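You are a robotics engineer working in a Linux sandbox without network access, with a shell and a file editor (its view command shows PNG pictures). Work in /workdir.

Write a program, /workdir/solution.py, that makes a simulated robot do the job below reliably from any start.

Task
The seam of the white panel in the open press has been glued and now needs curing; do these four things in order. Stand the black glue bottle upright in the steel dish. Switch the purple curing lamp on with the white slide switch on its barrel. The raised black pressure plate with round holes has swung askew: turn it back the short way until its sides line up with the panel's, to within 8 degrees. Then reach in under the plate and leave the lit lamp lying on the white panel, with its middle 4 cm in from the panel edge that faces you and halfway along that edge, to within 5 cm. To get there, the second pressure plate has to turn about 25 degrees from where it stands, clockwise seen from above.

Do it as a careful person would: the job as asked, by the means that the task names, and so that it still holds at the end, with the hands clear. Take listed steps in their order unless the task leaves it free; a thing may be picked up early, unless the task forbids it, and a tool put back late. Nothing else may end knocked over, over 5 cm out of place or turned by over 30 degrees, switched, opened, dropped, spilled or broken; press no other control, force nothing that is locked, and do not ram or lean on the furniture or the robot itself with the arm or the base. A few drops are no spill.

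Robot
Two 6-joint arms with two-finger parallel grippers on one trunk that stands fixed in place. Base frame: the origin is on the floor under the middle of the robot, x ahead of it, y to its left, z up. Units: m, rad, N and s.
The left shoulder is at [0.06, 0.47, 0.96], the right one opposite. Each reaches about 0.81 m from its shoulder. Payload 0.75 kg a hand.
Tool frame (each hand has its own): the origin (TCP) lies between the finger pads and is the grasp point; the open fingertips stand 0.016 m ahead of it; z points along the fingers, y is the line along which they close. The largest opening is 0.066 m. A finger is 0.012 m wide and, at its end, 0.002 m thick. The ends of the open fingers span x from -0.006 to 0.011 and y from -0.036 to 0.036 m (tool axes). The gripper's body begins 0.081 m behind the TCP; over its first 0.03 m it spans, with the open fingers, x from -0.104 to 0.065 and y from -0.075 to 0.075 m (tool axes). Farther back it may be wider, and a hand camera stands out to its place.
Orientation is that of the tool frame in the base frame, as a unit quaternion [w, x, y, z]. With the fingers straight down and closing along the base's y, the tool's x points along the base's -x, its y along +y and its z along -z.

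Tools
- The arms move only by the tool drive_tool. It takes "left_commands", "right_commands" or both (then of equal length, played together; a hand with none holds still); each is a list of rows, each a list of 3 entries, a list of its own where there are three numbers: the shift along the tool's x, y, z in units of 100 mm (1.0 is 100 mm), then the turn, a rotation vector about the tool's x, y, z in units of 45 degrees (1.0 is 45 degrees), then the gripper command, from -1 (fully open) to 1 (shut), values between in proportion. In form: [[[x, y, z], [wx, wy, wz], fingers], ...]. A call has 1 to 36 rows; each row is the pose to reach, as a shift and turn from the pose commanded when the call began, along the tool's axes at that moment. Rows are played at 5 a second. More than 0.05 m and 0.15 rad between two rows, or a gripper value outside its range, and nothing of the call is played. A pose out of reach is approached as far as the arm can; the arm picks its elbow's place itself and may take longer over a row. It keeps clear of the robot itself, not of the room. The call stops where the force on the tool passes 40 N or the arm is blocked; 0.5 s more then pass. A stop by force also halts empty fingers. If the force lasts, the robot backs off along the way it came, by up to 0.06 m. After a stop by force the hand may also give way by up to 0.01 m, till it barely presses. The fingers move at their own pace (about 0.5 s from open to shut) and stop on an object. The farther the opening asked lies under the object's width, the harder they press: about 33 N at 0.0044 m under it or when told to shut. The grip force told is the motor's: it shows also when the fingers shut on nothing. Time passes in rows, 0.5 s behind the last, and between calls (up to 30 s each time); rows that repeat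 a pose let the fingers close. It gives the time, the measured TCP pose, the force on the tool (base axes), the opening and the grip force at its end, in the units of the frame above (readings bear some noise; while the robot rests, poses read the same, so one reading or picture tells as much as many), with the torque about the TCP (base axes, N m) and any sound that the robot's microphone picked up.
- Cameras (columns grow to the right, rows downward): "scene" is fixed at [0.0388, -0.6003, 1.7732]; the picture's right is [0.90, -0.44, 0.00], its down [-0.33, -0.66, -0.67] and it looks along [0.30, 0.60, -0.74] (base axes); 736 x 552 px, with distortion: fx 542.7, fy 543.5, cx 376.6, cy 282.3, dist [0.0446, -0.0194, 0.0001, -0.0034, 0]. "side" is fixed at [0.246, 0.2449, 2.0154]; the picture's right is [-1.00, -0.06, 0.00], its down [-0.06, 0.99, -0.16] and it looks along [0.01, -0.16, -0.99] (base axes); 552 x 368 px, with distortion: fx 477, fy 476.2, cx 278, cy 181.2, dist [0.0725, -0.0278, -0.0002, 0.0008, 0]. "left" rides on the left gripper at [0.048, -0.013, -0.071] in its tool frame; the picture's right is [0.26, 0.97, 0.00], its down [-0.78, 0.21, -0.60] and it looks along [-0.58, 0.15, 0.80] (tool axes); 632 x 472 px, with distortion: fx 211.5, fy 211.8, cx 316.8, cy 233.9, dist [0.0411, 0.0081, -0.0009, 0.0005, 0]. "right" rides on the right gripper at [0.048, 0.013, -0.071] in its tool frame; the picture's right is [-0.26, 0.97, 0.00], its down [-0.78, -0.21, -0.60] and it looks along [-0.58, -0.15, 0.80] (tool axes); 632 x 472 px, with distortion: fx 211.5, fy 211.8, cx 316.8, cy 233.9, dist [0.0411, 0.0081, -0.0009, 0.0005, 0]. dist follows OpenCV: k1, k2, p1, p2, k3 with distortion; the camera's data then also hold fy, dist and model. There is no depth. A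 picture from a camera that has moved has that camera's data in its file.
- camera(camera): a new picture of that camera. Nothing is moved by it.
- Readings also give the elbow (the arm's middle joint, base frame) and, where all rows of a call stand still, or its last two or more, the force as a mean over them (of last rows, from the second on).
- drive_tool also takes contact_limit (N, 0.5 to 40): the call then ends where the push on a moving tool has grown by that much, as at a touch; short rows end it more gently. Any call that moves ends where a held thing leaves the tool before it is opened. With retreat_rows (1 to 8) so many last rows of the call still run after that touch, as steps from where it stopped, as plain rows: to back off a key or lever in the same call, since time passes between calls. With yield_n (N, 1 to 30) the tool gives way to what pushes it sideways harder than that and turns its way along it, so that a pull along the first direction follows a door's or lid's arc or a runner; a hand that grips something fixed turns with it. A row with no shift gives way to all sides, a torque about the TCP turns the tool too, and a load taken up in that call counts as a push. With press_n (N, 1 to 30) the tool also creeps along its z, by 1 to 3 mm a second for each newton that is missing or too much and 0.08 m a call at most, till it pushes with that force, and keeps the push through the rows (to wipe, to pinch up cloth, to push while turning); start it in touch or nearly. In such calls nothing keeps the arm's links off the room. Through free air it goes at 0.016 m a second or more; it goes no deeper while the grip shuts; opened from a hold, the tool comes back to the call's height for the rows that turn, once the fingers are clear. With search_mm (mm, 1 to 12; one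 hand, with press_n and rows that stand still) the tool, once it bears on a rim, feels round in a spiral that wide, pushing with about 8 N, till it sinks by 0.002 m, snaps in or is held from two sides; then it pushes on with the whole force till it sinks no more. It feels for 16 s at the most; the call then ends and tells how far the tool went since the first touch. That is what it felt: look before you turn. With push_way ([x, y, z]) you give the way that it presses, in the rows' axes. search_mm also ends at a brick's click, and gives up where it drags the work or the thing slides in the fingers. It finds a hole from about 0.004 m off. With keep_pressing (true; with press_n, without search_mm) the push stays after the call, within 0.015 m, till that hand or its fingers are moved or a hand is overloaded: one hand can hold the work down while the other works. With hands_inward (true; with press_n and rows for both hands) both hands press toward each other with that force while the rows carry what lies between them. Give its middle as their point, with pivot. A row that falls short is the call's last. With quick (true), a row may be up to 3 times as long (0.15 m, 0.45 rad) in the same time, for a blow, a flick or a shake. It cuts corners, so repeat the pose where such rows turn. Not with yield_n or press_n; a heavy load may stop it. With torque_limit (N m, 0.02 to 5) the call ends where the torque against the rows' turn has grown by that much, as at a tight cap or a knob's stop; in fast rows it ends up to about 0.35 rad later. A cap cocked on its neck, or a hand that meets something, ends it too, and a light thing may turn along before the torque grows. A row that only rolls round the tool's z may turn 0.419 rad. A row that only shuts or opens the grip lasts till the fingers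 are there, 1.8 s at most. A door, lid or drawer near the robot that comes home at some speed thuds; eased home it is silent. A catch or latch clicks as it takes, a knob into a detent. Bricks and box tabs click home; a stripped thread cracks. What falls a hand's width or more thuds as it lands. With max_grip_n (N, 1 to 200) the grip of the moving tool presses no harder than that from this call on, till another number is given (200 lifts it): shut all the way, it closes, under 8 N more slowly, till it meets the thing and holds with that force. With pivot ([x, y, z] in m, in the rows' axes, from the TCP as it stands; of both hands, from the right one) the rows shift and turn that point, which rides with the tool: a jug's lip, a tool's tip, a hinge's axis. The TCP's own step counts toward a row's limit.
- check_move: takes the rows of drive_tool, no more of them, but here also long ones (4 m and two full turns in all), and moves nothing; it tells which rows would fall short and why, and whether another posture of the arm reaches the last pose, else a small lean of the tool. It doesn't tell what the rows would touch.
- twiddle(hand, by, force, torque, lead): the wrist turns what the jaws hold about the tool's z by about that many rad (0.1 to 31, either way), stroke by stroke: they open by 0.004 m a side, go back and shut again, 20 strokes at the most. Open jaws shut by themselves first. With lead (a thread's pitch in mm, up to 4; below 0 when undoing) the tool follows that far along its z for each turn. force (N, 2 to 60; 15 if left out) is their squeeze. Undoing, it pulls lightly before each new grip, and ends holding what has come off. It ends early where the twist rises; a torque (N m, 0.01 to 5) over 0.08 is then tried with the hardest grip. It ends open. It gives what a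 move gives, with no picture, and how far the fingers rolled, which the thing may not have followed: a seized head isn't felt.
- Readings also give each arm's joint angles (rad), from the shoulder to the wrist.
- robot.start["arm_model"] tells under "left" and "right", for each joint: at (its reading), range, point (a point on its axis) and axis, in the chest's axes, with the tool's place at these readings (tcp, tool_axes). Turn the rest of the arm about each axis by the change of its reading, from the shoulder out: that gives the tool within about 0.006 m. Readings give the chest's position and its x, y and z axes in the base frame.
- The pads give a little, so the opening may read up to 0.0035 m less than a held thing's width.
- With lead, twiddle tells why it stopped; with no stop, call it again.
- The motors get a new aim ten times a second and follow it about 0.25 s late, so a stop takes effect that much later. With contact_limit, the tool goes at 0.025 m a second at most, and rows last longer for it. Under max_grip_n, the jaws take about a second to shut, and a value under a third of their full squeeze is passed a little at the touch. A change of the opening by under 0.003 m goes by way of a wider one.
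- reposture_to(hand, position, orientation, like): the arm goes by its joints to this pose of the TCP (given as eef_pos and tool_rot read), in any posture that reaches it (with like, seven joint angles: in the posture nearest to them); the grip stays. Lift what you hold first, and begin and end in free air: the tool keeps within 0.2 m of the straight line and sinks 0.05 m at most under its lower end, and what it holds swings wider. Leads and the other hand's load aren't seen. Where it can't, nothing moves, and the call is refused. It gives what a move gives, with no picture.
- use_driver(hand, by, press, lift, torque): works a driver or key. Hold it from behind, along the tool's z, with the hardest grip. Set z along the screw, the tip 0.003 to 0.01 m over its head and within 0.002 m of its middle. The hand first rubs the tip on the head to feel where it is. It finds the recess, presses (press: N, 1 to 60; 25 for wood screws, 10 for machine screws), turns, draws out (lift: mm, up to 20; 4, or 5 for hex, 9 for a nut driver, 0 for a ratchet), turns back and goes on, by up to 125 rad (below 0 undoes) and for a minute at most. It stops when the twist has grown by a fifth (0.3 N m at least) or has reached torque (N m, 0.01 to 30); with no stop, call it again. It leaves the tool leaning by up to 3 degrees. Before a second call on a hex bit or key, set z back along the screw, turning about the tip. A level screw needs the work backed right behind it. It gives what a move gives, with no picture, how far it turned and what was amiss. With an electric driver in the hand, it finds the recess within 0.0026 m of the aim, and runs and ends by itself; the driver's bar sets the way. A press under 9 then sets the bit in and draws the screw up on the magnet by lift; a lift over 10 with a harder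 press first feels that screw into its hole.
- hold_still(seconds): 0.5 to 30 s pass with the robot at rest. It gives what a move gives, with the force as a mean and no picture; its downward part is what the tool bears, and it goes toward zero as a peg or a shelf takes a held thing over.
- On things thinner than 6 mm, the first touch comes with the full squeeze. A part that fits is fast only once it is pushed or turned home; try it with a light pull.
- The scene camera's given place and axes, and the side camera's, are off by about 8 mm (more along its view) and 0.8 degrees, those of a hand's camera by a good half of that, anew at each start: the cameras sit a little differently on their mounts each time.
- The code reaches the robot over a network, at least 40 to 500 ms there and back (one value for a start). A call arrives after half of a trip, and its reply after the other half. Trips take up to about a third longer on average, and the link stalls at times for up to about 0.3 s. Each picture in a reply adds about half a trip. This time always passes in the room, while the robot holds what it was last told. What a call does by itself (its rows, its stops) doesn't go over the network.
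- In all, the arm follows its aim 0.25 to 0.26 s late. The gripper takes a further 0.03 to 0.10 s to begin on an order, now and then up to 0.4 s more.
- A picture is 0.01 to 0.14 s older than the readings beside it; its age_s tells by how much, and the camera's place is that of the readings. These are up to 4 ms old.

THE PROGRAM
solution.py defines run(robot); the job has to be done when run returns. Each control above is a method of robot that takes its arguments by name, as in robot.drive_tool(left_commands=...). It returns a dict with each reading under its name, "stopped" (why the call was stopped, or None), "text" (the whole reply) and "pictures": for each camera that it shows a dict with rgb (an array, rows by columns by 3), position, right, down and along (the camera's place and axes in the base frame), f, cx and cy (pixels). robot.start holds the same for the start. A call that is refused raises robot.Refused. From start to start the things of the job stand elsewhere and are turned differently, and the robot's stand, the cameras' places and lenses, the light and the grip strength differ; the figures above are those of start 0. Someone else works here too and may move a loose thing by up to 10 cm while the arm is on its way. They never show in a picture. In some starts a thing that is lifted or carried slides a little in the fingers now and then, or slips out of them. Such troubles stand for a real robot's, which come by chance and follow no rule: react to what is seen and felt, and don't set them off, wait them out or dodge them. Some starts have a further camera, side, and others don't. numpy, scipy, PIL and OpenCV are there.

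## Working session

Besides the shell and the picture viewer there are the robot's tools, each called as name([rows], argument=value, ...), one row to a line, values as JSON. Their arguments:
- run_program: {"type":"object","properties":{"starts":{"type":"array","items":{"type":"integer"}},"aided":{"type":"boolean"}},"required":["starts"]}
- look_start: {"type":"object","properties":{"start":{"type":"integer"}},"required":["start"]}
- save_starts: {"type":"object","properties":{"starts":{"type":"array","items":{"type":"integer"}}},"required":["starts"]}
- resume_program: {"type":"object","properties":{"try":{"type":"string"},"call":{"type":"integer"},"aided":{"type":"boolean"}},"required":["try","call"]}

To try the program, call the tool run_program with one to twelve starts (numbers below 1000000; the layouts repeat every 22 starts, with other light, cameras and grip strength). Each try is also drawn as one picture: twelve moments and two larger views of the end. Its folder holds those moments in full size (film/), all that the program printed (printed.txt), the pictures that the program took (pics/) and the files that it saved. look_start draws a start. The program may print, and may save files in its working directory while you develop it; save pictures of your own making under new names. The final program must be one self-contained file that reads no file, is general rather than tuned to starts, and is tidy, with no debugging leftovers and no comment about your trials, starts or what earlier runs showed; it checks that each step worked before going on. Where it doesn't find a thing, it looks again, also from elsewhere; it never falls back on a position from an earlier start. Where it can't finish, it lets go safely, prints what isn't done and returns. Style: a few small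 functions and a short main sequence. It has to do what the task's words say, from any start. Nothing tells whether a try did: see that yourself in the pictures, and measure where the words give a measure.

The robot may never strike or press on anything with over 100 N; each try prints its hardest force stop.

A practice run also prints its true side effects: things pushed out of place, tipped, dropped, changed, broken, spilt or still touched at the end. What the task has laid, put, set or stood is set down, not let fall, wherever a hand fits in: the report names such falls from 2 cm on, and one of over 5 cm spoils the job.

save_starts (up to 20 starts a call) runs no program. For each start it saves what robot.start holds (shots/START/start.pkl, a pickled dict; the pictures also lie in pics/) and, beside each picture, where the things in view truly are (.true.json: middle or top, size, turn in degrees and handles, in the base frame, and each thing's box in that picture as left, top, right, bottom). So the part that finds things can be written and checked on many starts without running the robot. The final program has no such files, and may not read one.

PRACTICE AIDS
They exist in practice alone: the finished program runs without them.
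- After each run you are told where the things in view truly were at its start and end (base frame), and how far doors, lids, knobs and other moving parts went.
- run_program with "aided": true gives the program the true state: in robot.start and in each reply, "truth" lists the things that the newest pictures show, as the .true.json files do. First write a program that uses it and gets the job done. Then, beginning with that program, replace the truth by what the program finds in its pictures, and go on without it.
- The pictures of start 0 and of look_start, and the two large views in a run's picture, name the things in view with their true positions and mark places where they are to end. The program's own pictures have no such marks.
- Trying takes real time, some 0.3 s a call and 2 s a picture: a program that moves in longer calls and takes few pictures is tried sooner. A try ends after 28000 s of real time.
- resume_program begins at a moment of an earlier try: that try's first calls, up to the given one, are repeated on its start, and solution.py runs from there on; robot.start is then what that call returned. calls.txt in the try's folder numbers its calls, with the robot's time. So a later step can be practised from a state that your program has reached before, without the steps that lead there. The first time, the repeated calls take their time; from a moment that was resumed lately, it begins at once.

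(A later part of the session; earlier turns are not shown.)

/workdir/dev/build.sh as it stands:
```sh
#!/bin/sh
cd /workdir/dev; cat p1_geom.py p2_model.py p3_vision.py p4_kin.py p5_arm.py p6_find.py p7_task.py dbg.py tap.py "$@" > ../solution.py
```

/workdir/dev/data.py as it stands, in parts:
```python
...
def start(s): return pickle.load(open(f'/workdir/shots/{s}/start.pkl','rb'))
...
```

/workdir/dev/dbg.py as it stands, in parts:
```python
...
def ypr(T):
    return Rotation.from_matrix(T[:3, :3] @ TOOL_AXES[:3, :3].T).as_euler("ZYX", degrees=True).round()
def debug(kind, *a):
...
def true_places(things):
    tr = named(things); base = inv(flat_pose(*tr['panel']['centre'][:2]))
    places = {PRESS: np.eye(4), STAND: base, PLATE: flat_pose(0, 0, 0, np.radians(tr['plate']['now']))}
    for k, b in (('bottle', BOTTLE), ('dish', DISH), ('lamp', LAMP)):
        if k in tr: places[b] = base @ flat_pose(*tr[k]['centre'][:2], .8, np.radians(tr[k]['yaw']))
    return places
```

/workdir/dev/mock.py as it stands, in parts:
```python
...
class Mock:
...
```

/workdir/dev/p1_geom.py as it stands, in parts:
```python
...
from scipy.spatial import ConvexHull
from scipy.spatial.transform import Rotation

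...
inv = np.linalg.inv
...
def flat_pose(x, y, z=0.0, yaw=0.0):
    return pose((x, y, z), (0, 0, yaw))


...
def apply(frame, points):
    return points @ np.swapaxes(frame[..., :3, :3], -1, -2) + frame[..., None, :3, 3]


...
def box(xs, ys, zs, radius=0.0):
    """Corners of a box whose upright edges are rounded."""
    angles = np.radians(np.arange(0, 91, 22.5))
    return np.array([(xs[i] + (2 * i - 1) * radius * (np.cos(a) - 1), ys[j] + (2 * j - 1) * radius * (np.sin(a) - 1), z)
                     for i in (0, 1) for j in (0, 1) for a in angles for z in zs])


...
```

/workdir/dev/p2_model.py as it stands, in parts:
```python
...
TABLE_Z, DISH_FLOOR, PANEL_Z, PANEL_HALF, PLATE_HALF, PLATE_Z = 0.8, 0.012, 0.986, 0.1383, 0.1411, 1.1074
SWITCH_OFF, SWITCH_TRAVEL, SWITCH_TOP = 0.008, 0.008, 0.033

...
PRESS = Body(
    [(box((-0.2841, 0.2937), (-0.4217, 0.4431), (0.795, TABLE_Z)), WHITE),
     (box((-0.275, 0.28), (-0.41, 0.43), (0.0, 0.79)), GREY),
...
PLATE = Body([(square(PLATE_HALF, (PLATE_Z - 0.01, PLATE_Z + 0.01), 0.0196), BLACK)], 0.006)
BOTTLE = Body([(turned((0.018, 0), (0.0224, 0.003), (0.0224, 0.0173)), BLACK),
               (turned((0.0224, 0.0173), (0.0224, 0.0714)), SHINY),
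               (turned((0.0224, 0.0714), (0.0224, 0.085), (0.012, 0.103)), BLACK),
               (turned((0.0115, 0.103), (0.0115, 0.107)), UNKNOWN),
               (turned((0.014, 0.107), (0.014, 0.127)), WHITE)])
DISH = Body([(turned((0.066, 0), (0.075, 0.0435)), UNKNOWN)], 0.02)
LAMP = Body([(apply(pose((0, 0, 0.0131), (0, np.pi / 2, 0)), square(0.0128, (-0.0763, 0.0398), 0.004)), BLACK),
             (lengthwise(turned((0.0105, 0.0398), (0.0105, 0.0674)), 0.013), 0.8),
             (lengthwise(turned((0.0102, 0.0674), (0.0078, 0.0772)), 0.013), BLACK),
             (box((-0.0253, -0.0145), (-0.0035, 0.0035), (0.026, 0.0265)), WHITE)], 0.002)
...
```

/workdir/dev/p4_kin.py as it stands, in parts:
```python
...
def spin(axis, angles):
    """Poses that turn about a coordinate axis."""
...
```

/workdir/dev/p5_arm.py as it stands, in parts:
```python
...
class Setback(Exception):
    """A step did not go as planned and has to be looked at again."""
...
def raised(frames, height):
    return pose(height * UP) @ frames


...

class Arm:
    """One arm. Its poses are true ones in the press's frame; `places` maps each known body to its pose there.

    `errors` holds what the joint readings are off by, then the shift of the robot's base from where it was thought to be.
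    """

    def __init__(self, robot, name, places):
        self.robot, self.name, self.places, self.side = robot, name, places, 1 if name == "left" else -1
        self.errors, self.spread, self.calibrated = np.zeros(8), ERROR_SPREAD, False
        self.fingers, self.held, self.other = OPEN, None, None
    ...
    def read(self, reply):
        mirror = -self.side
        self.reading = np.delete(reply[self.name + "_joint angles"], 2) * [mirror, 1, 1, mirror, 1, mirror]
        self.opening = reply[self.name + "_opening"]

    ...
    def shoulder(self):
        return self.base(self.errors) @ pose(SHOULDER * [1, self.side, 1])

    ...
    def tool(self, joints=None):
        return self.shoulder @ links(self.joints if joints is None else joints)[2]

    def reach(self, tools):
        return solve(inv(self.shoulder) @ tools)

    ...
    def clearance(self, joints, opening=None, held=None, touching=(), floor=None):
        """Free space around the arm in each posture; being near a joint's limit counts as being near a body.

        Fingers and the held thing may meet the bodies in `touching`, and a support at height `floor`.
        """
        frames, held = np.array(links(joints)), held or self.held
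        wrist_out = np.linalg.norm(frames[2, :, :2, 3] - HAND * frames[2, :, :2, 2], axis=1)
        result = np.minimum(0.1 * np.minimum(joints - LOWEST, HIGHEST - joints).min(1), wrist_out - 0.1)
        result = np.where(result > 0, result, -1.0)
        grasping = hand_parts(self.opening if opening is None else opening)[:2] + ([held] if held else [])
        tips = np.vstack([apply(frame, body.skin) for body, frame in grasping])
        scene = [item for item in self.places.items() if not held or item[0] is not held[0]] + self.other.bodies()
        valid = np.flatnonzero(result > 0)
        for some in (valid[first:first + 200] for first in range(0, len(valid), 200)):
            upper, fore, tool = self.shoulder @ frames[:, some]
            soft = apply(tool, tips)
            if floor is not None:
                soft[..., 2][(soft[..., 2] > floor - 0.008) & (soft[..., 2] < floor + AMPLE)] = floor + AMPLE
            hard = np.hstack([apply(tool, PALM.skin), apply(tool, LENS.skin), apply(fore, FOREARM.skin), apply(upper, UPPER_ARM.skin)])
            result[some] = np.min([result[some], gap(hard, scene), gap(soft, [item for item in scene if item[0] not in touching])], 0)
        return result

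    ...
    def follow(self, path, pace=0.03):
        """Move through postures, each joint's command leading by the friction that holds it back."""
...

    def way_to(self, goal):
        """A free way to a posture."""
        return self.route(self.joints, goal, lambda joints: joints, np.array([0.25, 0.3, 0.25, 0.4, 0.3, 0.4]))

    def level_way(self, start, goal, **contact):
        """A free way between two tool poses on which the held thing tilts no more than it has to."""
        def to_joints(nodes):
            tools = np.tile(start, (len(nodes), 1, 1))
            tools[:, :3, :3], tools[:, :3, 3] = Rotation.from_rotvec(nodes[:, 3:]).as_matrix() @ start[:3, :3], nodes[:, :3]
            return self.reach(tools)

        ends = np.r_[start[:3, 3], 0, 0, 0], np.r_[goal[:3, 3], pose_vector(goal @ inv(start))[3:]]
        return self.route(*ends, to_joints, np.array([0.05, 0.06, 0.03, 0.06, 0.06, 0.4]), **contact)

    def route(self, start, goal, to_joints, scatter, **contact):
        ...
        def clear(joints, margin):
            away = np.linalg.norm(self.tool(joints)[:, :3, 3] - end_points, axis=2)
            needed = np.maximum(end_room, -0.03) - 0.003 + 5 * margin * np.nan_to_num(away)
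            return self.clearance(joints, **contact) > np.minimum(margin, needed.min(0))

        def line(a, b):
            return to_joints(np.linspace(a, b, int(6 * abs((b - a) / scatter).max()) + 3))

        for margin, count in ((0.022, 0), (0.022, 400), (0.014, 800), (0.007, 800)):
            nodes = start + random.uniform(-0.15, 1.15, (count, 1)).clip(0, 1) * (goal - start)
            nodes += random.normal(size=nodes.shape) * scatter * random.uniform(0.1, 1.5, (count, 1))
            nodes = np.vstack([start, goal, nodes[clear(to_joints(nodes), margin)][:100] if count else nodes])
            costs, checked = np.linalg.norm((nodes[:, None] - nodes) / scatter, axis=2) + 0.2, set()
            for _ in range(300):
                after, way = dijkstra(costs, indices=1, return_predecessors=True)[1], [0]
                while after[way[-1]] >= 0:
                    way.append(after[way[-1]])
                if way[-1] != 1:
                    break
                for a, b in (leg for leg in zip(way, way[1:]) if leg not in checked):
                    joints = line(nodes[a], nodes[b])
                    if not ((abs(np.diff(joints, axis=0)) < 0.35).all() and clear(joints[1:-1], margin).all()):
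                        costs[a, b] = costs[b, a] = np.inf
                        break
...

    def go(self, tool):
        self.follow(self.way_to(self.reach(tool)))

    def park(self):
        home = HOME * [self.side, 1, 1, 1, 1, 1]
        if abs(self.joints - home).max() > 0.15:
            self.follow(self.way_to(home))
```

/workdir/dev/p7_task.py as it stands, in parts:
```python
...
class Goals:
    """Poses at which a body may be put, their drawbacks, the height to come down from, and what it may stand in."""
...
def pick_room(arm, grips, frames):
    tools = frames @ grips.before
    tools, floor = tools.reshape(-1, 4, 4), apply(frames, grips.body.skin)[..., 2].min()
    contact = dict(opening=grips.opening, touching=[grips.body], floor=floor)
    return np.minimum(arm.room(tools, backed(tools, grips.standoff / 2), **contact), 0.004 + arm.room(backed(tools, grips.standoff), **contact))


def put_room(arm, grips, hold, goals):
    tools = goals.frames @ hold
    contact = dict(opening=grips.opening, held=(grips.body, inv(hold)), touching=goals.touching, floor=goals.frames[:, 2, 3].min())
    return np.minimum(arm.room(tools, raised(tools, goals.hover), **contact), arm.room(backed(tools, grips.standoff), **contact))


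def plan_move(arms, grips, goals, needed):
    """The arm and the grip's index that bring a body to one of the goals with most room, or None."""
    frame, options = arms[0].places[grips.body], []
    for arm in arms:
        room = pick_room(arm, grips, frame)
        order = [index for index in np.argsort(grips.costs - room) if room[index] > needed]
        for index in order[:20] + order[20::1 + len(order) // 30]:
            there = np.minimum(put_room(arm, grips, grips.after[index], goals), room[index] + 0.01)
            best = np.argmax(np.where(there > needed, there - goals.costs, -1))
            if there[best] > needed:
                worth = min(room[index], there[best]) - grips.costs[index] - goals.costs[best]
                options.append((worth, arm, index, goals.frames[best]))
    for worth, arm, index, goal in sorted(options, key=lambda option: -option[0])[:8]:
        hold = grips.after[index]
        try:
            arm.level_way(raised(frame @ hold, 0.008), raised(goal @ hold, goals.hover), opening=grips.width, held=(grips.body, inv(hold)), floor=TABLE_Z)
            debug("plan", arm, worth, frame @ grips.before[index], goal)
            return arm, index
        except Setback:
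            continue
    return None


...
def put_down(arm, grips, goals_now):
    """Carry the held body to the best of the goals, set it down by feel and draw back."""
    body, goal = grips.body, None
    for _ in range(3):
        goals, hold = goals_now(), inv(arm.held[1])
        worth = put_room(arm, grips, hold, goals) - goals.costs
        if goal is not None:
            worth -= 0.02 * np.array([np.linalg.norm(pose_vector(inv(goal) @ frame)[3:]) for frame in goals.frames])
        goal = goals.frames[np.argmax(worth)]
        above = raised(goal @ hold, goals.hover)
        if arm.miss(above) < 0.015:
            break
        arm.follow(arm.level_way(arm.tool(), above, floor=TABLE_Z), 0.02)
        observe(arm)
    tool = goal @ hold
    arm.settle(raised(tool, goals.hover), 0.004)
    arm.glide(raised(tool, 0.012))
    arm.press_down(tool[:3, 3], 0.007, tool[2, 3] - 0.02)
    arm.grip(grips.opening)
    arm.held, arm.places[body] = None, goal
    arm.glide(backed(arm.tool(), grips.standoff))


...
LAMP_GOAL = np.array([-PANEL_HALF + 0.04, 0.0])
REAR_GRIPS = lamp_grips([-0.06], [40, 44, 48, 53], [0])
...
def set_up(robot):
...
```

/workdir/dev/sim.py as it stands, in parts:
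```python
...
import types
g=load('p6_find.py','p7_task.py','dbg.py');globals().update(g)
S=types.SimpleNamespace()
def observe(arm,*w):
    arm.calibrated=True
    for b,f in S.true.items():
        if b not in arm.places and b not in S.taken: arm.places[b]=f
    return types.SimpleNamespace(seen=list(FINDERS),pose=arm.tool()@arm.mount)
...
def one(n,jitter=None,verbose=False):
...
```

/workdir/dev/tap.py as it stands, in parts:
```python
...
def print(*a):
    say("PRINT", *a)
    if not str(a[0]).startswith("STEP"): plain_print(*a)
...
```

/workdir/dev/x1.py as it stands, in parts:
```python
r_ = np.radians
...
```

```bash
cd /workdir/dev; export OMP_NUM_THREADS=1 OPENBLAS_NUM_THREADS=1; python3 - <<'E'
s=open('p5_arm.py').read()
a=s.index("        def line(a, b):");b=s.index("    def go(self, tool):")
s=s[:a]+'''        def line(a, b):
            return to_joints(np.linspace(a, b, int(6 * abs((b - a) / scatter).max()) + 3))

        def passable(a, b, margin):
            joints = line(a, b)
            return (abs(np.diff(joints, axis=0)) < 0.35).all() and clear(joints[1:-1], margin).all()

        for margin, count in ((0.022, 0), (0.022, 600), (0.014, 1000), (0.007, 2000)):
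            nodes = start + random.uniform(-0.3, 1.3, (count, 1)).clip(0, 1) * (goal - start)
            nodes += random.normal(size=nodes.shape) * scatter * random.uniform(0.1, 1.5, (count, 1))
            nodes = np.vstack([start, goal, nodes[clear(to_joints(nodes), margin)] if count else nodes])
            way = shortest_way(nodes, scatter, lambda a, b: passable(a, b, margin))
            if way:
                debug("route", self, margin, way)
                return np.vstack([line(a, b) for a, b in zip(way, way[1:])])
        raise Setback(f"no free way for the {self.name} arm")

'''+s[b:]
s=s.replace('''class Arm:
''','''def shortest_way(nodes, scale, passable):
    """Waypoints from the first node to the second: a chain of short passable legs, then straightened. None if none."""
    nodes = nodes[:500]
    costs, checked = cdist(nodes / scale, nodes / scale) ** 2 + 0.02, set()
    for _ in range(150):
        after, way = dijkstra(costs, indices=1, return_predecessors=True)[1], [0]
        while after[way[-1]] >= 0:
            way.append(after[way[-1]])
        if way[-1] != 1:
            return None
        legs = set(zip(way, way[1:])) - checked
        blocked = [(a, b) for a, b in legs if not passable(nodes[a], nodes[b])]
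        checked |= legs - set(blocked)
        for a, b in blocked:
            costs[a, b] = costs[b, a] = np.inf
        if not blocked:
            result = [way.pop(0)]
            while way:
                way = way[next((k for k in range(len(way) - 1, 0, -1) if passable(nodes[result[-1]], nodes[way[k]])), 0):]
                result.append(way.pop(0))
            return list(nodes[result])


class Arm:
''')
open('p5_arm.py','w').write(s)
s=open('p1_geom.py').read()
s=s.replace("from scipy.spatial.transform","from scipy.spatial.distance import cdist\nfrom scipy.spatial.transform")
open('p1_geom.py','w').write(s)
E
time python3 sim.py 2 2>&1 | tail -40
```

```text
PRINT STEP the glue bottle stands in the dish
route 0.007 5
plan left 10 [-0.126  0.15   0.877] [-21.  26.   0.] to [-0.144  0.303  0.812] 32
route 0.022 3
grip 0.045
PRINT Setback: no free way for the left arm.
PRINT STEP the glue bottle stands in the dish
route 0.022 4
PRINT crash KeyError(<Body object at 0x7fa659cfa650>)
2 10s rows 76 | (07) l10 Setback: no free way for the left arm. | crash KeyError(<Body object at 0x7fa659cfa650>)
real	0m10.579s
user	0m10.409s
sys	0m0.170s
```

```bash
cd /workdir/dev; export OMP_NUM_THREADS=1 OPENBLAS_NUM_THREADS=1; cat > t8.py <<'E'
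from sim import *
np.set_printoptions(linewidth=200,suppress=True,precision=3)
r0=Arm.route
def route(s,start,goal,tj,sc,**c):
    e=tj(np.array([start,goal]));print('route',start,goal,e,s.clearance(e,**c),c.keys())
    j=tj(np.linspace(start,goal,12));print(s.clearance(j,**c))
    return r0(s,start,goal,tj,sc,**c)
Arm.route=route
one(2)
E
python3 t8.py
```

```text
route [ 0.    -0.335  1.583  0.002  1.901  0.003] [ 0.5  -0.45  1.7   0.    1.75  0.  ] [[ 0.    -0.335  1.583  0.002  1.901  0.003]
 [ 0.5   -0.45   1.7    0.     1.75   0.   ]] [0.027 0.03 ] dict_keys([])
[0.027 0.028 0.03  0.03  0.03  0.03  0.03  0.03  0.03  0.03  0.03  0.03 ]
route [-0.25  -0.337  1.583  0.     1.901 -0.248] [-0.5  -0.45  1.7   0.    1.75  0.  ] [[-0.25  -0.337  1.583  0.     1.901 -0.248]
 [-0.5   -0.45   1.7    0.     1.75   0.   ]] [0.015 0.03 ] dict_keys([])
[0.015 0.021 0.024 0.026 0.029 0.03  0.03  0.03  0.03  0.03  0.03  0.03 ]
route [-0.5  -0.45  1.7   0.    1.75  0.  ] [-0.764 -0.158  1.827 -0.136  1.055  0.325] [[-0.5   -0.45   1.7    0.     1.75   0.   ]
 [-0.764 -0.158  1.827 -0.136  1.055  0.325]] [0.03 0.03] dict_keys([])
[0.03 0.03 0.03 0.03 0.03 0.03 0.03 0.03 0.03 0.03 0.03 0.03]
route [-0.121  0.148  0.882  0.     0.     0.   ] [-0.144  0.303  0.941  0.     0.    -0.785] [[-1.038  0.371  2.175  2.332  0.633 -2.673]
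 [-0.191  0.028  2.413 -1.58   0.953  2.343]] [0.015 0.024] dict_keys(['opening', 'held', 'floor'])
[ 0.015  0.013  0.012 -1.    -1.    -0.006 -0.003  0.002  0.007  0.013  0.018  0.024]
route [-0.121  0.148  0.868  0.     0.     0.   ] [-0.144  0.303  0.927 -0.     0.    -0.576] [[-1.113  0.447  2.103  2.032  0.75  -2.553]
 [-0.384 -0.06   2.606 -2.251  0.659  2.635]] [0.012 0.024] dict_keys(['opening', 'held', 'floor'])
[ 0.012  0.016  0.004  0.01   0.003 -0.006 -0.003 -1.     0.     0.013  0.018  0.024]
route [-0.126  0.15   0.885  0.     0.     0.   ] [-0.149  0.305  0.944 -0.    -0.     0.052] [[-1.123  0.392  2.118  1.982  0.738 -2.495]
 [-0.932 -0.131  2.596  2.089  0.642 -2.492]] [0.023 0.024] dict_keys(['opening', 'held', 'floor'])
[ 0.023  0.019  0.014  0.015  0.003 -0.006 -0.003  0.002  0.007  0.013  0.018  0.024]
route [-0.764 -0.158  1.827 -0.136  1.055  0.325] [-1.243  0.261  2.258  1.869  0.807 -2.473] [[-0.764 -0.158  1.827 -0.136  1.055  0.325]
 [-1.243  0.261  2.258  1.869  0.807 -2.473]] [0.03 0.03] dict_keys([])
[0.03  0.03  0.03  0.03  0.03  0.03  0.03  0.029 0.022 0.018 0.017 0.03 ]
route [-0.126  0.15   0.885  0.     0.     0.   ] [-0.145  0.308  0.944  0.     0.    -0.995] [[-1.123  0.392  2.118  1.982  0.738 -2.495]
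 [-0.163  0.03   2.398 -1.523  0.994  2.327]] [0.023 0.024] dict_keys(['floor'])
[ 0.023  0.016  0.014  0.016  0.001 -1.    -0.003  0.002  0.007  0.013  0.018  0.024]
route [-1.123  0.392  2.118  1.982  0.738 -2.495] [-1.317 -0.025  2.099  0.74   1.25  -1.976] [[-1.123  0.392  2.118  1.982  0.738 -2.495]
 [-1.317 -0.025  2.099  0.74   1.25  -1.976]] [0.008 0.03 ] dict_keys([])
[ 0.008  0.008 -0.003  0.003  0.003  0.016  0.028  0.03   0.03   0.03   0.03   0.03 ]
2 10s rows 76 | (07) l10 Setback: no free way for the left arm. | crash KeyError(<Body object at 0x7f9c1630a650>)
```

```bash
cd /workdir/dev; export OMP_NUM_THREADS=1 OPENBLAS_NUM_THREADS=1; python3 - <<'E'
s=open('p7_task.py').read()
a=s.index("def plan_move(");b=s.index("    for worth, arm, index, goal in sorted(options")
s=s[:a]+'''def best_goal(arm, grips, hold, goals, start, needed):
    """The worth and the pose of the roomiest goal that the wrist comes to from a tool pose without winding round."""
    room = put_room(arm, grips, hold, goals)
    winding = abs(arm.reach(goals.frames @ hold) - arm.reach(start)).max(1)
    worth = np.where((room > needed) & (winding < 2.6), room - goals.costs - 0.004 * winding, -np.inf)
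    return worth.max(), goals.frames[np.argmax(worth)]


def plan_move(arms, grips, goals, needed):
    """The arm and the grip's index that bring a body to one of the goals with most room, or None."""
    frame, options = arms[0].places[grips.body], []
    for arm in arms:
        room = pick_room(arm, grips, frame)
        order = [index for index in np.argsort(grips.costs - room) if room[index] > needed]
        for index in order[:20] + order[20::1 + len(order) // 30]:
            worth, goal = best_goal(arm, grips, grips.after[index], goals, frame @ grips.after[index], needed)
            if worth > -np.inf:
                options.append((min(room[index], worth + 0.005) + 0.3 * worth - grips.costs[index], arm, index, goal))
'''+s[b:]
a=s.index("    body, goal = grips.body, None\n");b=s.index("        above = raised(goal @ hold, goals.hover)")
s=s[:a]+'''    for _ in range(3):
        goals, hold = goals_now(), inv(arm.held[1])
        worth, goal = best_goal(arm, grips, hold, goals, arm.tool(), -0.002)
        if worth == -np.inf:
            raise Setback("there is no room to put the thing down")
'''+s[b:]
s=s.replace("arm.held, arm.places[body] = None, goal","arm.held, arm.places[grips.body] = None, goal")
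open('p7_task.py','w').write(s)
E
time python3 sim.py 2 2>&1 | tail -40
```

```text
route 0.007 5
plan left 18 [-0.121  0.148  0.874] [-31.  26.  -0.] to [-0.144  0.303  0.812] 44
route 0.022 3
grip 0.045
route 0.007 5
PRINT STEP the lamp is switched on
route 0.022 3
plan left 24 [-0.204  0.007  0.847] [ -22.   50. -120.] to [-0.2    0.011  0.8  ] -67
route 0.022 4
PRINT STEP the plate lines up with the panel
plan left 30 [-0.157  0.099  1.107] [ -10.   10. -135.] to [0. 0. 0.] 0
route 0.022 3
PRINT STEP the lamp lies on the panel
route 0.022 3
plan left 15 [-0.224  0.068  0.821] [-67.  62.   0.] to [-0.23  0.05  0.8 ] -80
route 0.022 4
grip 0.024
route 0.022 3
PRINT Setback: no way to bring the lamp to the panel.
PRINT STEP the lamp lies on the panel
route 0.022 3
plan left 21 [-0.241  0.111  0.821] [-80.  62. 180.] to [-0.23  0.05  0.8 ] -80
route 0.022 3
grip 0.024
PRINT Setback: no way to bring the lamp to the panel.
PRINT STEP the lamp lies on the panel
route 0.022 3
plan left 21 [-0.241  0.111  0.821] [-80.  62. 180.] to [-0.23  0.05  0.8 ] -80
route 0.022 3
grip 0.024
PRINT Setback: no way to bring the lamp to the panel.
PRINT STEP the lamp lies on the panel
route 0.022 3
plan left 21 [-0.241  0.111  0.821] [-80.  62. 180.] to [-0.23  0.05  0.8 ] -80
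route 0.022 3
grip 0.024
PRINT Setback: no way to bring the lamp to the panel.
PRINT Not done: the lamp lies on the panel
route 0.022 3
2 19s rows 698 | (07) l18 (07) | l24 | l30 | l15  Setback: no way to bring the lamp to the panel. | l21 Setback: no way to bring the lamp to the panel. | l21 Setback: no way to bring the lamp to the panel. | l21 Setback: no way to bring the lamp to the panel. Not done: the lamp lies on the panel 
real	0m19.837s
user	0m19.518s
sys	0m0.323s
```

```bash
cd /workdir/dev; export OMP_NUM_THREADS=1 OPENBLAS_NUM_THREADS=1; cat > t8.py <<'E'
from sim import *
np.set_printoptions(linewidth=200,suppress=True,precision=3)
rb=Mock(g,int(sys.argv[1]));S.true=true_places(rb.start['truth']);S.taken=set()
arms=set_up(rb);a=arms[0];observe(a);a.other.park();a.park();P=a.places
P[BOTTLE]=raised(P[DISH],.012);P[PLATE]=np.eye(4);P[LAMP]=flat_pose(-.23,.05,.8,np.radians(-80))
G=REAR_GRIPS
yaw=np.radians(range(-60,61,10));fr=spin(2,yaw);fr[:,:3,3]=np.r_[LAMP_GOAL+[.005,0],PANEL_Z];goals=Goals(fr,0*yaw,.015)
for a in arms:
  print(a.name,a.shoulder[:3,3])
  pr=pick_room(a,G,P[LAMP])
  for i in np.flatnonzero(G.costs==0):
    print(ypr(G.after[i]),round(pr[i]*1000),(np.maximum(put_room(a,G,G.after[i],goals),-.009)*1000).round().astype(int),a.reach(P[LAMP]@G.after[i]),a.reach(fr[6]@G.after[i]))
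E
python3 t8.py 2
```

```text
left [-0.444  0.527  0.96 ]
[ 0. 40.  0.] 9 [-9 -8 -5  6 13 20 24 -9 -9 -9 -9 -9 -9] [-0.986  0.416  2.222 -2.356  0.447  2.68 ] [-1.316  0.732  0.872  0.862  1.355 -1.43 ]
[  0.  40. 180.] -1 [-8 -8 -8 -4  5 13 19 -9 -9 -9 -9 -9 -9] [-0.986  0.416  2.222 -2.356  0.447 -0.461] [-1.316  0.732  0.872  0.862  1.355  1.711]
[ 0. 44.  0.] 15 [-8 -8 -8  2 10 11 16 -9 -9 -9 -9 -9 -9] [-0.997  0.398  2.19  -2.187  0.35   2.502] [-1.299  0.745  0.812  0.782  1.386 -1.37 ]
[  0.  44. 180.] 6 [-9 -9 -9 -6 -1  7 12 -9 -9 -9 -9 -9 -9] [-0.997  0.398  2.19  -2.187  0.35  -0.639] [-1.299  0.745  0.812  0.782  1.386  1.772]
[ 0. 48.  0.] 16 [-9 -9 -9 -3  6 11 11 -9 -9 -9 -9 -9 -9] [-1.008  0.386  2.153 -1.907  0.271  2.214] [-1.281  0.763  0.744  0.705  1.427 -1.311]
[  0.  48. 180.] 15 [-9 -9 -9 -9 -6  0  6 -9 -9 -9 -9 -9 -9] [-1.008  0.386  2.153 -1.907  0.271 -0.928] [-1.281  0.763  0.744  0.705  1.427  1.83 ]
[ 0. 53.  0.] 13 [-9 -9 -9 -8  3  3  7 -9 -9 -9 -9 -9 -9] [-1.023  0.379  2.101 -1.351  0.227  1.648] [-1.258  0.799  0.64   0.612  1.492 -1.241]
[  0.  53. 180.] 13 [-9 -9 -9 -9 -9 -7 -2 -9 -9 -9 -9 -9 -9] [-1.023  0.379  2.101 -1.351  0.227 -1.493] [-1.258  0.799  0.64   0.612  1.492  1.9  ]
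right [-0.444 -0.413  0.96 ]
[ 0. 40.  0.] -1000 [-9 -9 -9  6 13 20 24 20 13  6 -5 -8 -9] [1.314   nan   nan   nan   nan   nan] [ 1.249  0.317  1.569 -0.935  1.127  1.62 ]
[  0.  40. 180.] -1000 [-9 -9 -9 -4  5 13 19 13  5 -4 -8 -9 -8] [1.314   nan   nan   nan   nan   nan] [ 1.249  0.317  1.569 -0.935  1.127 -1.521]
[ 0. 44.  0.] -1000 [-9 -9 -9  2 10 11 16 11 10  2 -8 -8 -8] [1.308   nan   nan   nan   nan   nan] [ 1.229  0.316  1.533 -0.845  1.135  1.542]
[  0.  44. 180.] -1000 [-9 -9 -9 -6 -1  7 12  7 -1 -6 -9 -9 -9] [1.308   nan   nan   nan   nan   nan] [ 1.229  0.316  1.533 -0.845  1.135 -1.6  ]
[ 0. 48.  0.] -1000 [-9 -9 -9 -3  6 11 11 11  6 -3 -9 -9 -9] [1.302   nan   nan   nan   nan   nan] [ 1.208  0.318  1.494 -0.755  1.15   1.465]
[  0.  48. 180.] -1000 [-9 -9 -9 -9 -6  0  6  0 -6 -9 -9 -9 -9] [1.302   nan   nan   nan   nan   nan] [ 1.208  0.318  1.494 -0.755  1.15  -1.676]
[ 0. 53.  0.] -1000 [-9 -9 -9 -8  3  3  7  3  3 -8 -9 -9 -9] [1.293   nan   nan   nan   nan   nan] [ 1.18   0.326  1.442 -0.646  1.179  1.374]
[  0.  53. 180.] -1000 [-9 -9 -9 -9 -9 -7 -2 -7 -9 -9 -9 -9 -9] [1.293   nan   nan   nan   nan   nan] [ 1.18   0.326  1.442 -0.646  1.179 -1.767]
```

```bash
cd /workdir/dev; export OMP_NUM_THREADS=1 OPENBLAS_NUM_THREADS=1; python3 - <<'E'
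s=open('p5_arm.py').read()
a=s.index("    def way_to(self, goal):");b=s.index("        def to_joints(nodes):")
s=s[:a]+'''    def joint_way(self, start, goal, **contact):
        """A free way between two postures."""
        return self.route(start, goal, lambda joints: joints, np.array([0.25, 0.3, 0.25, 0.4, 0.3, 0.4]), **contact)

    def carry_way(self, start, goal, **contact):
        """A free way between two tool poses for a held thing; the bottle tilts no more than it has to."""
        if (contact.get("held") or self.held)[0] is not BOTTLE or goal[2, :3] @ start[2, :3] < 0.8:
            return self.joint_way(self.reach(start), self.reach(goal), **contact)

'''+s[b:]
s=s.replace("self.follow(self.way_to(self.reach(tool)))","self.follow(self.joint_way(self.joints, self.reach(tool)))").replace("self.way_to(home)","self.joint_way(self.joints, home)")
s=s.replace('''            soft = apply(tool, tips)
''','''            soft = apply(tool, tips)
            if held:
                result[some] = np.minimum(result[some], (tool @ held[1])[:, 0, 3] - TABLE_EDGE - 0.005)
''')
open('p5_arm.py','w').write(s)
s=open('p2_model.py').read()
s=s.replace("SWITCH_OFF, SWITCH_TRAVEL","TABLE_EDGE, SWITCH_OFF, SWITCH_TRAVEL",1).replace("= 0.008, 0.008, 0.033","= -0.2841, 0.008, 0.008, 0.033").replace("box((-0.2841, 0.2937)","box((TABLE_EDGE, 0.2937)")
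open('p2_model.py','w').write(s)
s=open('p7_task.py').read()
s=s.replace("level_way","carry_way").replace("(winding < 2.6), room - goals.costs - 0.004 * winding","((winding < 2.6) | (grips.body is LAMP)), room - goals.costs - 0.002 * winding")
open('p7_task.py','w').write(s)
E
(python3 sim.py 0 1 2 3 4 5 6 7 8 9 10 > s1.txt 2>&1 &  python3 sim.py 11 12 13 14 15 16 17 18 19 20 21 > s2.txt 2>&1; wait); cut -c1-260 s1.txt s2.txt
```

```text
0 8s rows 489 | l37  | r24 | r30 | r21  r21  
1 9s rows 620 | l16  | l-17 r14  r30 | r30 | r20  
2 13s rows 488 | (07) l18 (07) | l24 | l30 | l6 (14) 
3 12s rows 574 | (14) l23 (14) | l27 | l30  |  r19  (14) l21  
4 19s rows 546 | l31  | l-31 r5 (14) r30 | r30 | r21 
5 9s rows 479 | l37  | l-9 r11  r30 | l30  | (14) r20 (14) 
6 11s rows 645 |  l16  | l-1000 (14) r19 (14) r27 | r30 | r20  
7 6s rows 460 | l17  | r30 | r30 | l10  (14) 
8 7s rows 368 | l37  | r23 | r30 | (14) r10 (14) 
9 11s rows 593 |  l37  | l-1000 (14) r27 (14) r27 | r30 | r20  
10 7s rows 378 | l30  | r30 | r30 | r5 Setback: no free way for the right arm. | crash KeyError(<Body object at 0x7f163ac38290>)
11 8s rows 555 | l19  | l-1000 r18 r27 | r30 | r20  
12 7s rows 482 | l37  | r24 | r30 | r17  r21  
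13 10s rows 469 | (14) l18 (14) | r30 | r30 | r19  r22  
14 9s rows 483 | l37  | r30 | r30 | r20  r22  
15 8s rows 485 | l37  | r23 | r30 | r17  r21  
16 12s rows 565 | (07) l16 (07) | l-1000 r0 r27 | r30 | r20  
17 14s rows 579 | l37  | l24 | l30  | r10  r21  
18 12s rows 412 | l5  | r28 | r30 | r12 Setback: no free way for the right arm. | crash KeyError(<Body object at 0x7f9a7f3a8290>)
19 6s rows 341 | l34 | r30 | r30 | (14) r24 (14) 
20 11s rows 459 | (07) l13 (07) | r30 | r30 | r18  r21  
21 9s rows 607 | l34  | r27 | r30 | r28  r20  
```

```bash
cd /workdir/dev; ./build.sh; python3 -c "import ast;ast.parse(open('../solution.py').read())"
```

```text
(no output)
```

run_program(starts=[0])

```text
start 0: the program ran to its end; ended at 491 s after 240 calls; force stops 0; side effects: none; picture: runs/007_start0/film.png
truly, at the start (base frame, m): glue bottle middle [0.302, 0.158, 0.861], turned -55.0 degrees; kitting dish middle [0.42, 0.308, 0.821], turned 135.0 degrees; curing lamp switch middle [0.314, -0.14, 0.83], slid to 0.0 (shut 0.0, open 0.008); second pressure plate middle [0.504, -0.007, 1.109], turned to 25.0 degrees (shut 0.0, open 360.0); curing lamp middle [0.322, -0.14, 0.813], turned 178.0 degrees; finished cover panel middle [0.504, -0.007, 0.981], turned 0.0 degrees; second full-turn button middle [0.532, 0.469, 1.223], slid to -0.0 (shut 0.0, open 0.004); second speed switch middle [0.54, 0.554, 1.227], turned to 90.0 degrees (shut 0.0, open 90.0); lid middle [0.302, 0.158, 0.918], turned -55.0 degrees; second front lifting shoe middle [0.504, -0.147, 0.968], slid to -0.0 (shut 0.0, open 0.022); second back lifting shoe middle [0.504, 0.133, 0.968], slid to -0.0 (shut 0.0, open 0.022)
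truly, at the end (base frame, m): glue bottle middle [0.421, 0.307, 0.875], turned -8.0 degrees; kitting dish middle [0.42, 0.308, 0.821], turned 135.0 degrees; curing lamp switch middle [0.296, -0.153, 0.83], slid to 0.008 (shut 0.0, open 0.008); second pressure plate middle [0.504, -0.007, 1.109], turned to 4.2 degrees (shut 0.0, open 360.0); curing lamp middle [0.312, -0.153, 0.813], turned -179.0 degrees; finished cover panel middle [0.504, -0.007, 0.981], turned 0.0 degrees; lid middle [0.421, 0.307, 0.932], turned -8.0 degrees; second full-turn button middle [0.532, 0.469, 1.223], slid to -0.0 (shut 0.0, open 0.004); second speed switch middle [0.54, 0.554, 1.227], turned to 90.0 degrees (shut 0.0, open 90.0); second front lifting shoe middle [0.504, -0.147, 0.968], slid to -0.0 (shut 0.0, open 0.022); second back lifting shoe middle [0.504, 0.133, 0.968], slid to -0.0 (shut 0.0, open 0.022); second left lifting shoe middle [0.364, -0.007, 0.968], slid to -0.0 (shut 0.0, open 0.022); second press ram middle [0.502, -0.007, 1.217], slid to 0.11 (shut -0.008, open 0.11)
truly, parts that move: curing lamp switch slides from 0 (shut) to 8 (open) mm: 0 at the start, 0 to 8 on the way, 8 at the end; second pressure plate turns from 0 (shut) to 360 (open) degrees: 25 at the start, -6.7 to 25 on the way, 4.2 at the end; second full-turn button slides from 0 (shut) to 4 (open) mm: -0 at the start, -0 to -0 on the way, -0 at the end; second speed switch turns from 0 (shut) to 90 (open) degrees: 90 at the start, 90 to 90 on the way, 90 at the end; second front lifting shoe slides from 0 (shut) to 22 (open) mm: -0 at the start, -0 to -0 on the way, -0 at the end; second back lifting shoe slides from 0 (shut) to 22 (open) mm: -0 at the start, -0 to -0 on the way, -0 at the end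; second left lifting shoe slides from 0 (shut) to 22 (open) mm: -0 at the start, -0 to -0 on the way, -0 at the end; second press ram slides from -8 (shut) to 110 (open) mm: 110 at the start, 110 to 110 on the way, 110 at the end
Setback: the plate is still askew.
Setback: the plate is still askew.
Setback: the plate is still askew.
Setback: the plate is still askew.
Not done: the plate lines up with the panel; the lamp lies on the panel
```

```bash
cd /workdir/runs/007_start0; ls . pics | head -60; grep -v '^settle' say.txt | cut -c1-130 | head -150
```

```text
.:
calls.txt
film
film.png
log.pkl
pics
printed.txt
say.txt
solution.py

pics:
000_left.json
000_left.png
000_right.json
000_right.png
000_scene.json
000_scene.png
000_side.json
000_side.png
004_left.json
004_left.png
006_left.json
006_left.png
010_left.json
010_left.png
012_left.json
012_left.png
018_left.json
018_left.png
029_left.json
029_left.png
038_left.json
038_left.png
041_left.json
041_left.png
044_left.json
044_left.png
047_right.json
047_right.png
049_right.json
049_right.png
053_right.json
053_right.png
071_right.json
071_right.png
076_right.json
076_right.png
089_right.json
089_right.png
092_right.json
092_right.png
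105_right.json
105_right.png
109_right.json
109_right.png
114_left.json
114_left.png
126_left.json
126_left.png
129_left.json
PRINT STEP the glue bottle stands in the dish
look 0 l [-0.24   0.364  1.148] [-33.  84.  -4.] d 4.1 2.6 220 0.6
    lamp [ -6 -16 -16 -18 -18 -20 -20 -21 -22 -22]
    bottle 42.98 6
  seen bottle [-0.203  0.166  0.8  ] 0.5 1.0
    dish 1.17
  seen dish [-0.082  0.314  0.8  ] 0.0 1.0
    plate 29 24.6
  seen plate [0. 0. 0.] 24.6 1.0
look 1 l [-0.259  0.263  1.06 ] [-60.  65.  -0.] d 2.6 0.2 225 0.78
    lamp [ -3  -5  -5  -7  -9  -9 -12 -12 -12 -14]
    bottle 39.94 1
  seen bottle [-0.203  0.163  0.8  ] 0.2 1.0
    dish 0.99
  seen dish [-0.084  0.31   0.8  ] 0.0 1.0
    plate 31 23.8
  seen plate [0. 0. 0.] 23.8 1.0
look 2 l [-0.142  0.231  0.939] [ -99.   34. -179.] d 6.8 1.1 78 0.76
    lamp [ -9 -20 -22]
    bottle 45.56 1
  seen bottle [-0.202  0.162  0.8  ] 2.0 1.0
    dish 0.34
    plate 0 23.8
look 3 l [-0.151  0.384  0.971] [-40.  35. 180.] d 2.4 0.3 176 0.81
    lamp [ 66  62  58  54  53  44  41  39 -27 -32]
  seen lamp [-0.183 -0.136  0.8  ] 179.2 1.0
    bottle 40.0 1
  seen bottle [-0.203  0.166  0.801] 1.9 1.0
    dish 1.13
  seen dish [-0.088  0.312  0.8  ] 0.0 1.0
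    plate 0 23.8
route 0.022 4
plan left 37 [-0.203  0.166  0.875] [-18.  48.  -0.] to [-0.088  0.312  0.812] 48
route 0.022 3
look 4 l [-0.231  0.183  0.92 ] [-16.  47.   2.] d 6.0 0.9 94 0.67
    lamp [34 26]
  seen lamp [-0.143 -0.138  0.799] 0.1 1.0
    bottle 19.19 1
    bottle 23.82 6
  seen bottle [-0.204  0.16   0.8  ] -2.0 1.0
    dish 0.86
  seen dish [-0.086  0.312  0.8  ] 0.0 1.0
    plate 42 25.4
  seen plate [0. 0. 0.] 25.4 1.0
grip 0.0451
route 0.022 4
look 5 l [-0.085  0.311  0.944] [27. 48. -1.] d 1.9 0.4 39 0.74
    lamp []
    dish 0.17
    plate 0 25.4
down [ 1.8 -0.8  2.1] 8
look 6 l [-0.121  0.298  0.924] [29. 48.  0.] d 1.9 0.3 33 0.77
    lamp []
    bottle 5.59 1
    bottle -15.0 6
    bottle 1.0 6
    dish 0.41
    plate 0 25.4
look 7 l [-0.164  0.283  0.977] [20. 50.  0.] d 0.8 0.2 38 0.48
    lamp []
    bottle 20.0 1
    bottle -1.0 6
    bottle -4.71 6
    dish 0.57
    plate 0 25.4
look 8 l [-0.079  0.257  0.994] [99. 65. -1.] d 1.5 0.3 81 0.63
    lamp []
    bottle 25.53 1
  seen bottle [-0.084  0.316  0.813] 48.8 1.0
    dish 0.75
  seen dish [-0.09   0.322  0.8  ] 0.0 1.0
    plate 0 25.4
PRINT STEP the lamp is switched on
look 9 r [-0.226 -0.36   1.156] [-10.  79. -38.] d 13.4 6.6 140 0.66
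    lamp [39 35]
  seen lamp [-0.143 -0.131  0.8  ] -1.9 1.0
    bottle -0.0 1
    dish 0.25
    plate 6 25.1
look 10 r [-0.233 -0.198  1.006] [40. 66. -1.] d 5.7 0.6 192 0.67
    lamp [78 31]
  seen lamp [-0.182 -0.133  0.799] 178.2 1.0
    bottle -0.0 1
    dish 0.24
    plate 34 25.5
  seen plate [0. 0. 0.] 25.5 1.0
plan right 23 [-0.197 -0.136  0.846] [  29.   50. -120.] to [-0.182 -0.133  0.799] 178
look 11 r [-0.193 -0.137  0.877] [  28.   50. -120.] d 0.0 0.0 17 0.57
    lamp [94 48]
  seen lamp [-0.182 -0.13   0.797] 178.4 1.0
    bottle -0.0 1
    dish 0.22
    plate 0 25.5
switch 0.0 9.0
down [ 0.5  2.7 -4.7] 18
look 12 r [-0.217 -0.138  0.864] [  27.   52. -121.] d 0.0 0.0 17 0.53
    lamp [38 20]
  seen lamp [-0.192 -0.145  0.797] -179.1 1.0
    bottle 2.45 1
    dish 0.23
    plate 0 25.5
switch 1.0 7.23
PRINT STEP the plate lines up with the panel
plan right 30 [-0.157  0.095  1.11 ] [ 0. 10.  0.] to [0. 0. 0.] 0
route 0.022 3
look 13 r [-0.212  0.007  1.109] [26. 10.  0.] d 4.1 0.9 132 0.62
    lamp []
    bottle -0.0 1
    dish 0.0
    plate 40 24.9
  seen plate [0. 0. 0.] 24.9 1.0
push [-5.7  3.9 -0.8]
push [-5.2  2.7 -1.6]
push [-2.5  2.1 -0.6]
push [-0.4  0.1 -1. ]
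push [ 0.4  0.5 -1.1]
push [ 0.9 -0.8  0.2]
look 14 r [-0.295 -0.055  1.277] [22. 49.  2.] d 2.4 0.5 202 0.76
    lamp []
    bottle 25.6 1
  seen bottle [-0.083  0.317  0.813] 48.6 1.0
    dish 0.33
    plate 81 -3.9
  seen plate [0. 0. 0.] -3.9 1.0
plan right 30 [-0.157 -0.095  1.11 ] [ 0. 10.  0.] to [0. 0. 0.] 0
look 15 r [-0.186 -0.089  1.104] [-5. 11. -1.] d 2.2 0.7 87 0.5
    lamp []
    bottle -0.0 1
    dish 0.0
    plate 31 -4.9
  seen plate [0. 0. 0.] -4.9 1.0
push [-3.8  1.3  1.9]
push [-1.2  0.8  0.5]
route 0.022 3
look 16 r [-0.164 -0.104  1.18 ] [ 79.  35. 179.] d 2.6 0.7 160 0.7
    lamp []
    bottle -0.0 1
    dish 0.43
    plate 14 5.9
look 17 r [-0.264 -0.094  1.26 ] [41. 51.  0.] d 3.9 0.7 185 0.69
    lamp []
    bottle 19.86 1
    bottle 17.98 6
    bottle 1.0 6
    dish 0.67
    plate 57 4.8
  seen plate [0. 0. 0.] 4.8 1.0
plan left 30 [-0.157  0.095  1.11 ] [ 0. 10.  0.] to [0. 0. 0.] 0
route 0.022 3
look 18 l [-0.191  0.077  1.095] [ 6. 11.  3.] d 3.1 0.4 117 0.63
```

View /workdir/runs/007_start0/film.png

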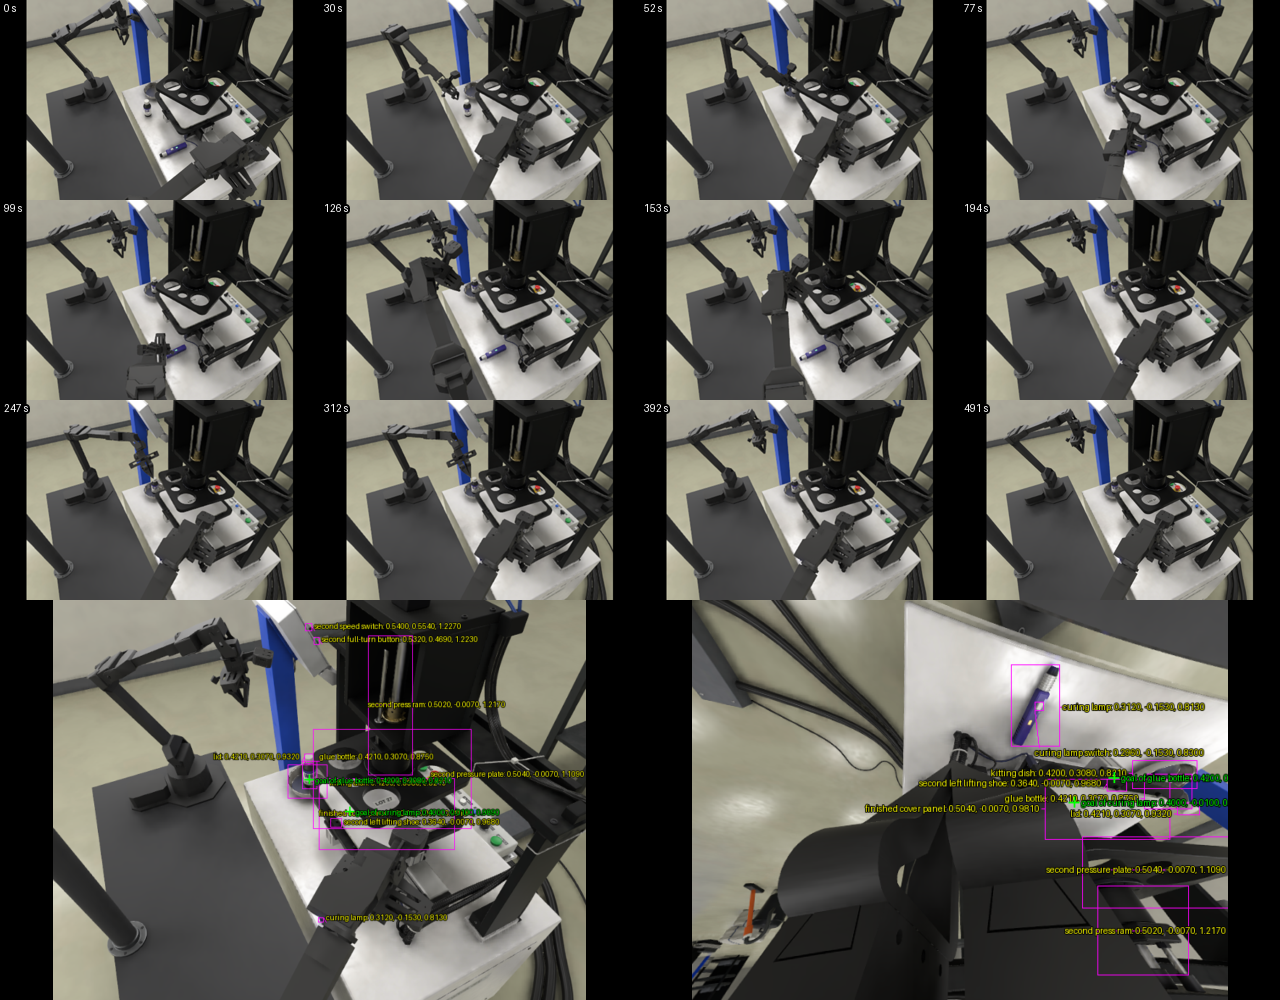

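```bash
cd /workdir/runs/007_start0; grep -E '^(push|plan|  seen plate|PRINT)' say.txt | cut -c1-100 | tail -n +22 | head -60; grep settle say.txt | head -12
```

```text
push [-1.2  0.8  0.5]
  seen plate [0. 0. 0.] 4.8 1.0
plan left 30 [-0.157  0.095  1.11 ] [ 0. 10.  0.] to [0. 0. 0.] 0
  seen plate [0. 0. 0.] 5.3 1.0
push [-5.8 -2.9 -3.2]
push [ 1.5  2.2 -0.5]
  seen plate [0. 0. 0.] -5.1 1.0
PRINT Setback: the plate is still askew.
PRINT STEP the plate lines up with the panel
plan right 30 [-0.157 -0.095  1.11 ] [ 0. 10.  0.] to [0. 0. 0.] 0
  seen plate [0. 0. 0.] -4.9 1.0
push [-4.8 -2.  -0.3]
push [ 0.  -0.8  2.3]
  seen plate [0. 0. 0.] 4.5 1.0
plan left 30 [-0.157  0.095  1.11 ] [ 0. 10.  0.] to [0. 0. 0.] 0
  seen plate [0. 0. 0.] 5.1 1.0
push [-5.2 -0.8  3.4]
push [0.2 0.9 2.2]
  seen plate [0. 0. 0.] -5.0 1.0
plan right 30 [-0.157 -0.095  1.11 ] [ 0. 10.  0.] to [0. 0. 0.] 0
  seen plate [0. 0. 0.] -5.0 1.0
push [-5.   1.1  0.5]
push [ 0.7 -1.2  2.2]
  seen plate [0. 0. 0.] 4.8 1.0
PRINT Setback: the plate is still askew.
PRINT STEP the plate lines up with the panel
plan left 30 [-0.157  0.095  1.11 ] [ 0. 10.  0.] to [0. 0. 0.] 0
  seen plate [0. 0. 0.] 5.1 1.0
push [-5.  -0.9  3.4]
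push [0.9 1.2 3.6]
  seen plate [0. 0. 0.] -5.9 1.0
plan right 30 [-0.157 -0.095  1.11 ] [ 0. 10.  0.] to [0. 0. 0.] 0
  seen plate [0. 0. 0.] -5.3 1.0
push [-5.   1.5  1.3]
push [ 1.5 -1.3  1.8]
  seen plate [0. 0. 0.] 5.7 1.0
plan left 30 [-0.157  0.095  1.11 ] [ 0. 10.  0.] to [0. 0. 0.] 0
  seen plate [0. 0. 0.] 6.1 1.0
push [-6.7 -1.7  1.9]
push [1.9 2.6 0.8]
  seen plate [0. 0. 0.] -6.3 1.0
PRINT Setback: the plate is still askew.
PRINT STEP the plate lines up with the panel
plan right 30 [-0.157 -0.095  1.11 ] [ 0. 10.  0.] to [0. 0. 0.] 0
  seen plate [0. 0. 0.] -5.7 1.0
push [-5.8  2.8  3.6]
push [ 2.3 -0.5  3.2]
  seen plate [0. 0. 0.] 5.9 1.0
plan left 30 [-0.157  0.095  1.11 ] [ 0. 10.  0.] to [0. 0. 0.] 0
  seen plate [0. 0. 0.] 6.2 1.0
push [-4.8 -0.8 -0.5]
push [ 0.9  0.8 -0.4]
  seen plate [0. 0. 0.] -5.7 1.0
plan right 30 [-0.157 -0.095  1.11 ] [ 0. 10.  0.] to [0. 0. 0.] 0
  seen plate [0. 0. 0.] -6.2 1.0
push [-6.5  2.2  2. ]
push [-0.  -2.   2.7]
  seen plate [0. 0. 0.] 4.3 1.0
PRINT Setback: the plate is still askew.
PRINT Not done: the plate lines up with the panel; the lamp lies on the panel
settle 2 1.0 [ 2. 15.  7.  1.  4.  2.]
settle 2 1.9 [ 2. 15.  7.  1.  4.  1.]
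settle 0 3.5 [ 2. 15.  7.  1.  4.  1.]
settle 2 1.0 [ 2. 11.  7.  3.  4.  6.]
settle 1 1.4 [ 2. 11.  7.  3.  4.  6.]
settle 4 3.5 [ 2. 16.  5.  3.  4.  2.]
settle 4 1.1 [ 2. 15.  6.  1.  4.  1.]
settle 2 1.4 [ 2. 16.  5.  3.  4.  2.]
settle 2 1.1 [ 2. 15.  6.  1.  5.  1.]
settle 3 1.2 [ 2. 15.  6.  3.  3.  2.]
settle 1 2.0 [ 2. 15.  6.  1.  5.  1.]
settle 2 1.9 [ 2. 15.  6.  3.  3.  2.]
```

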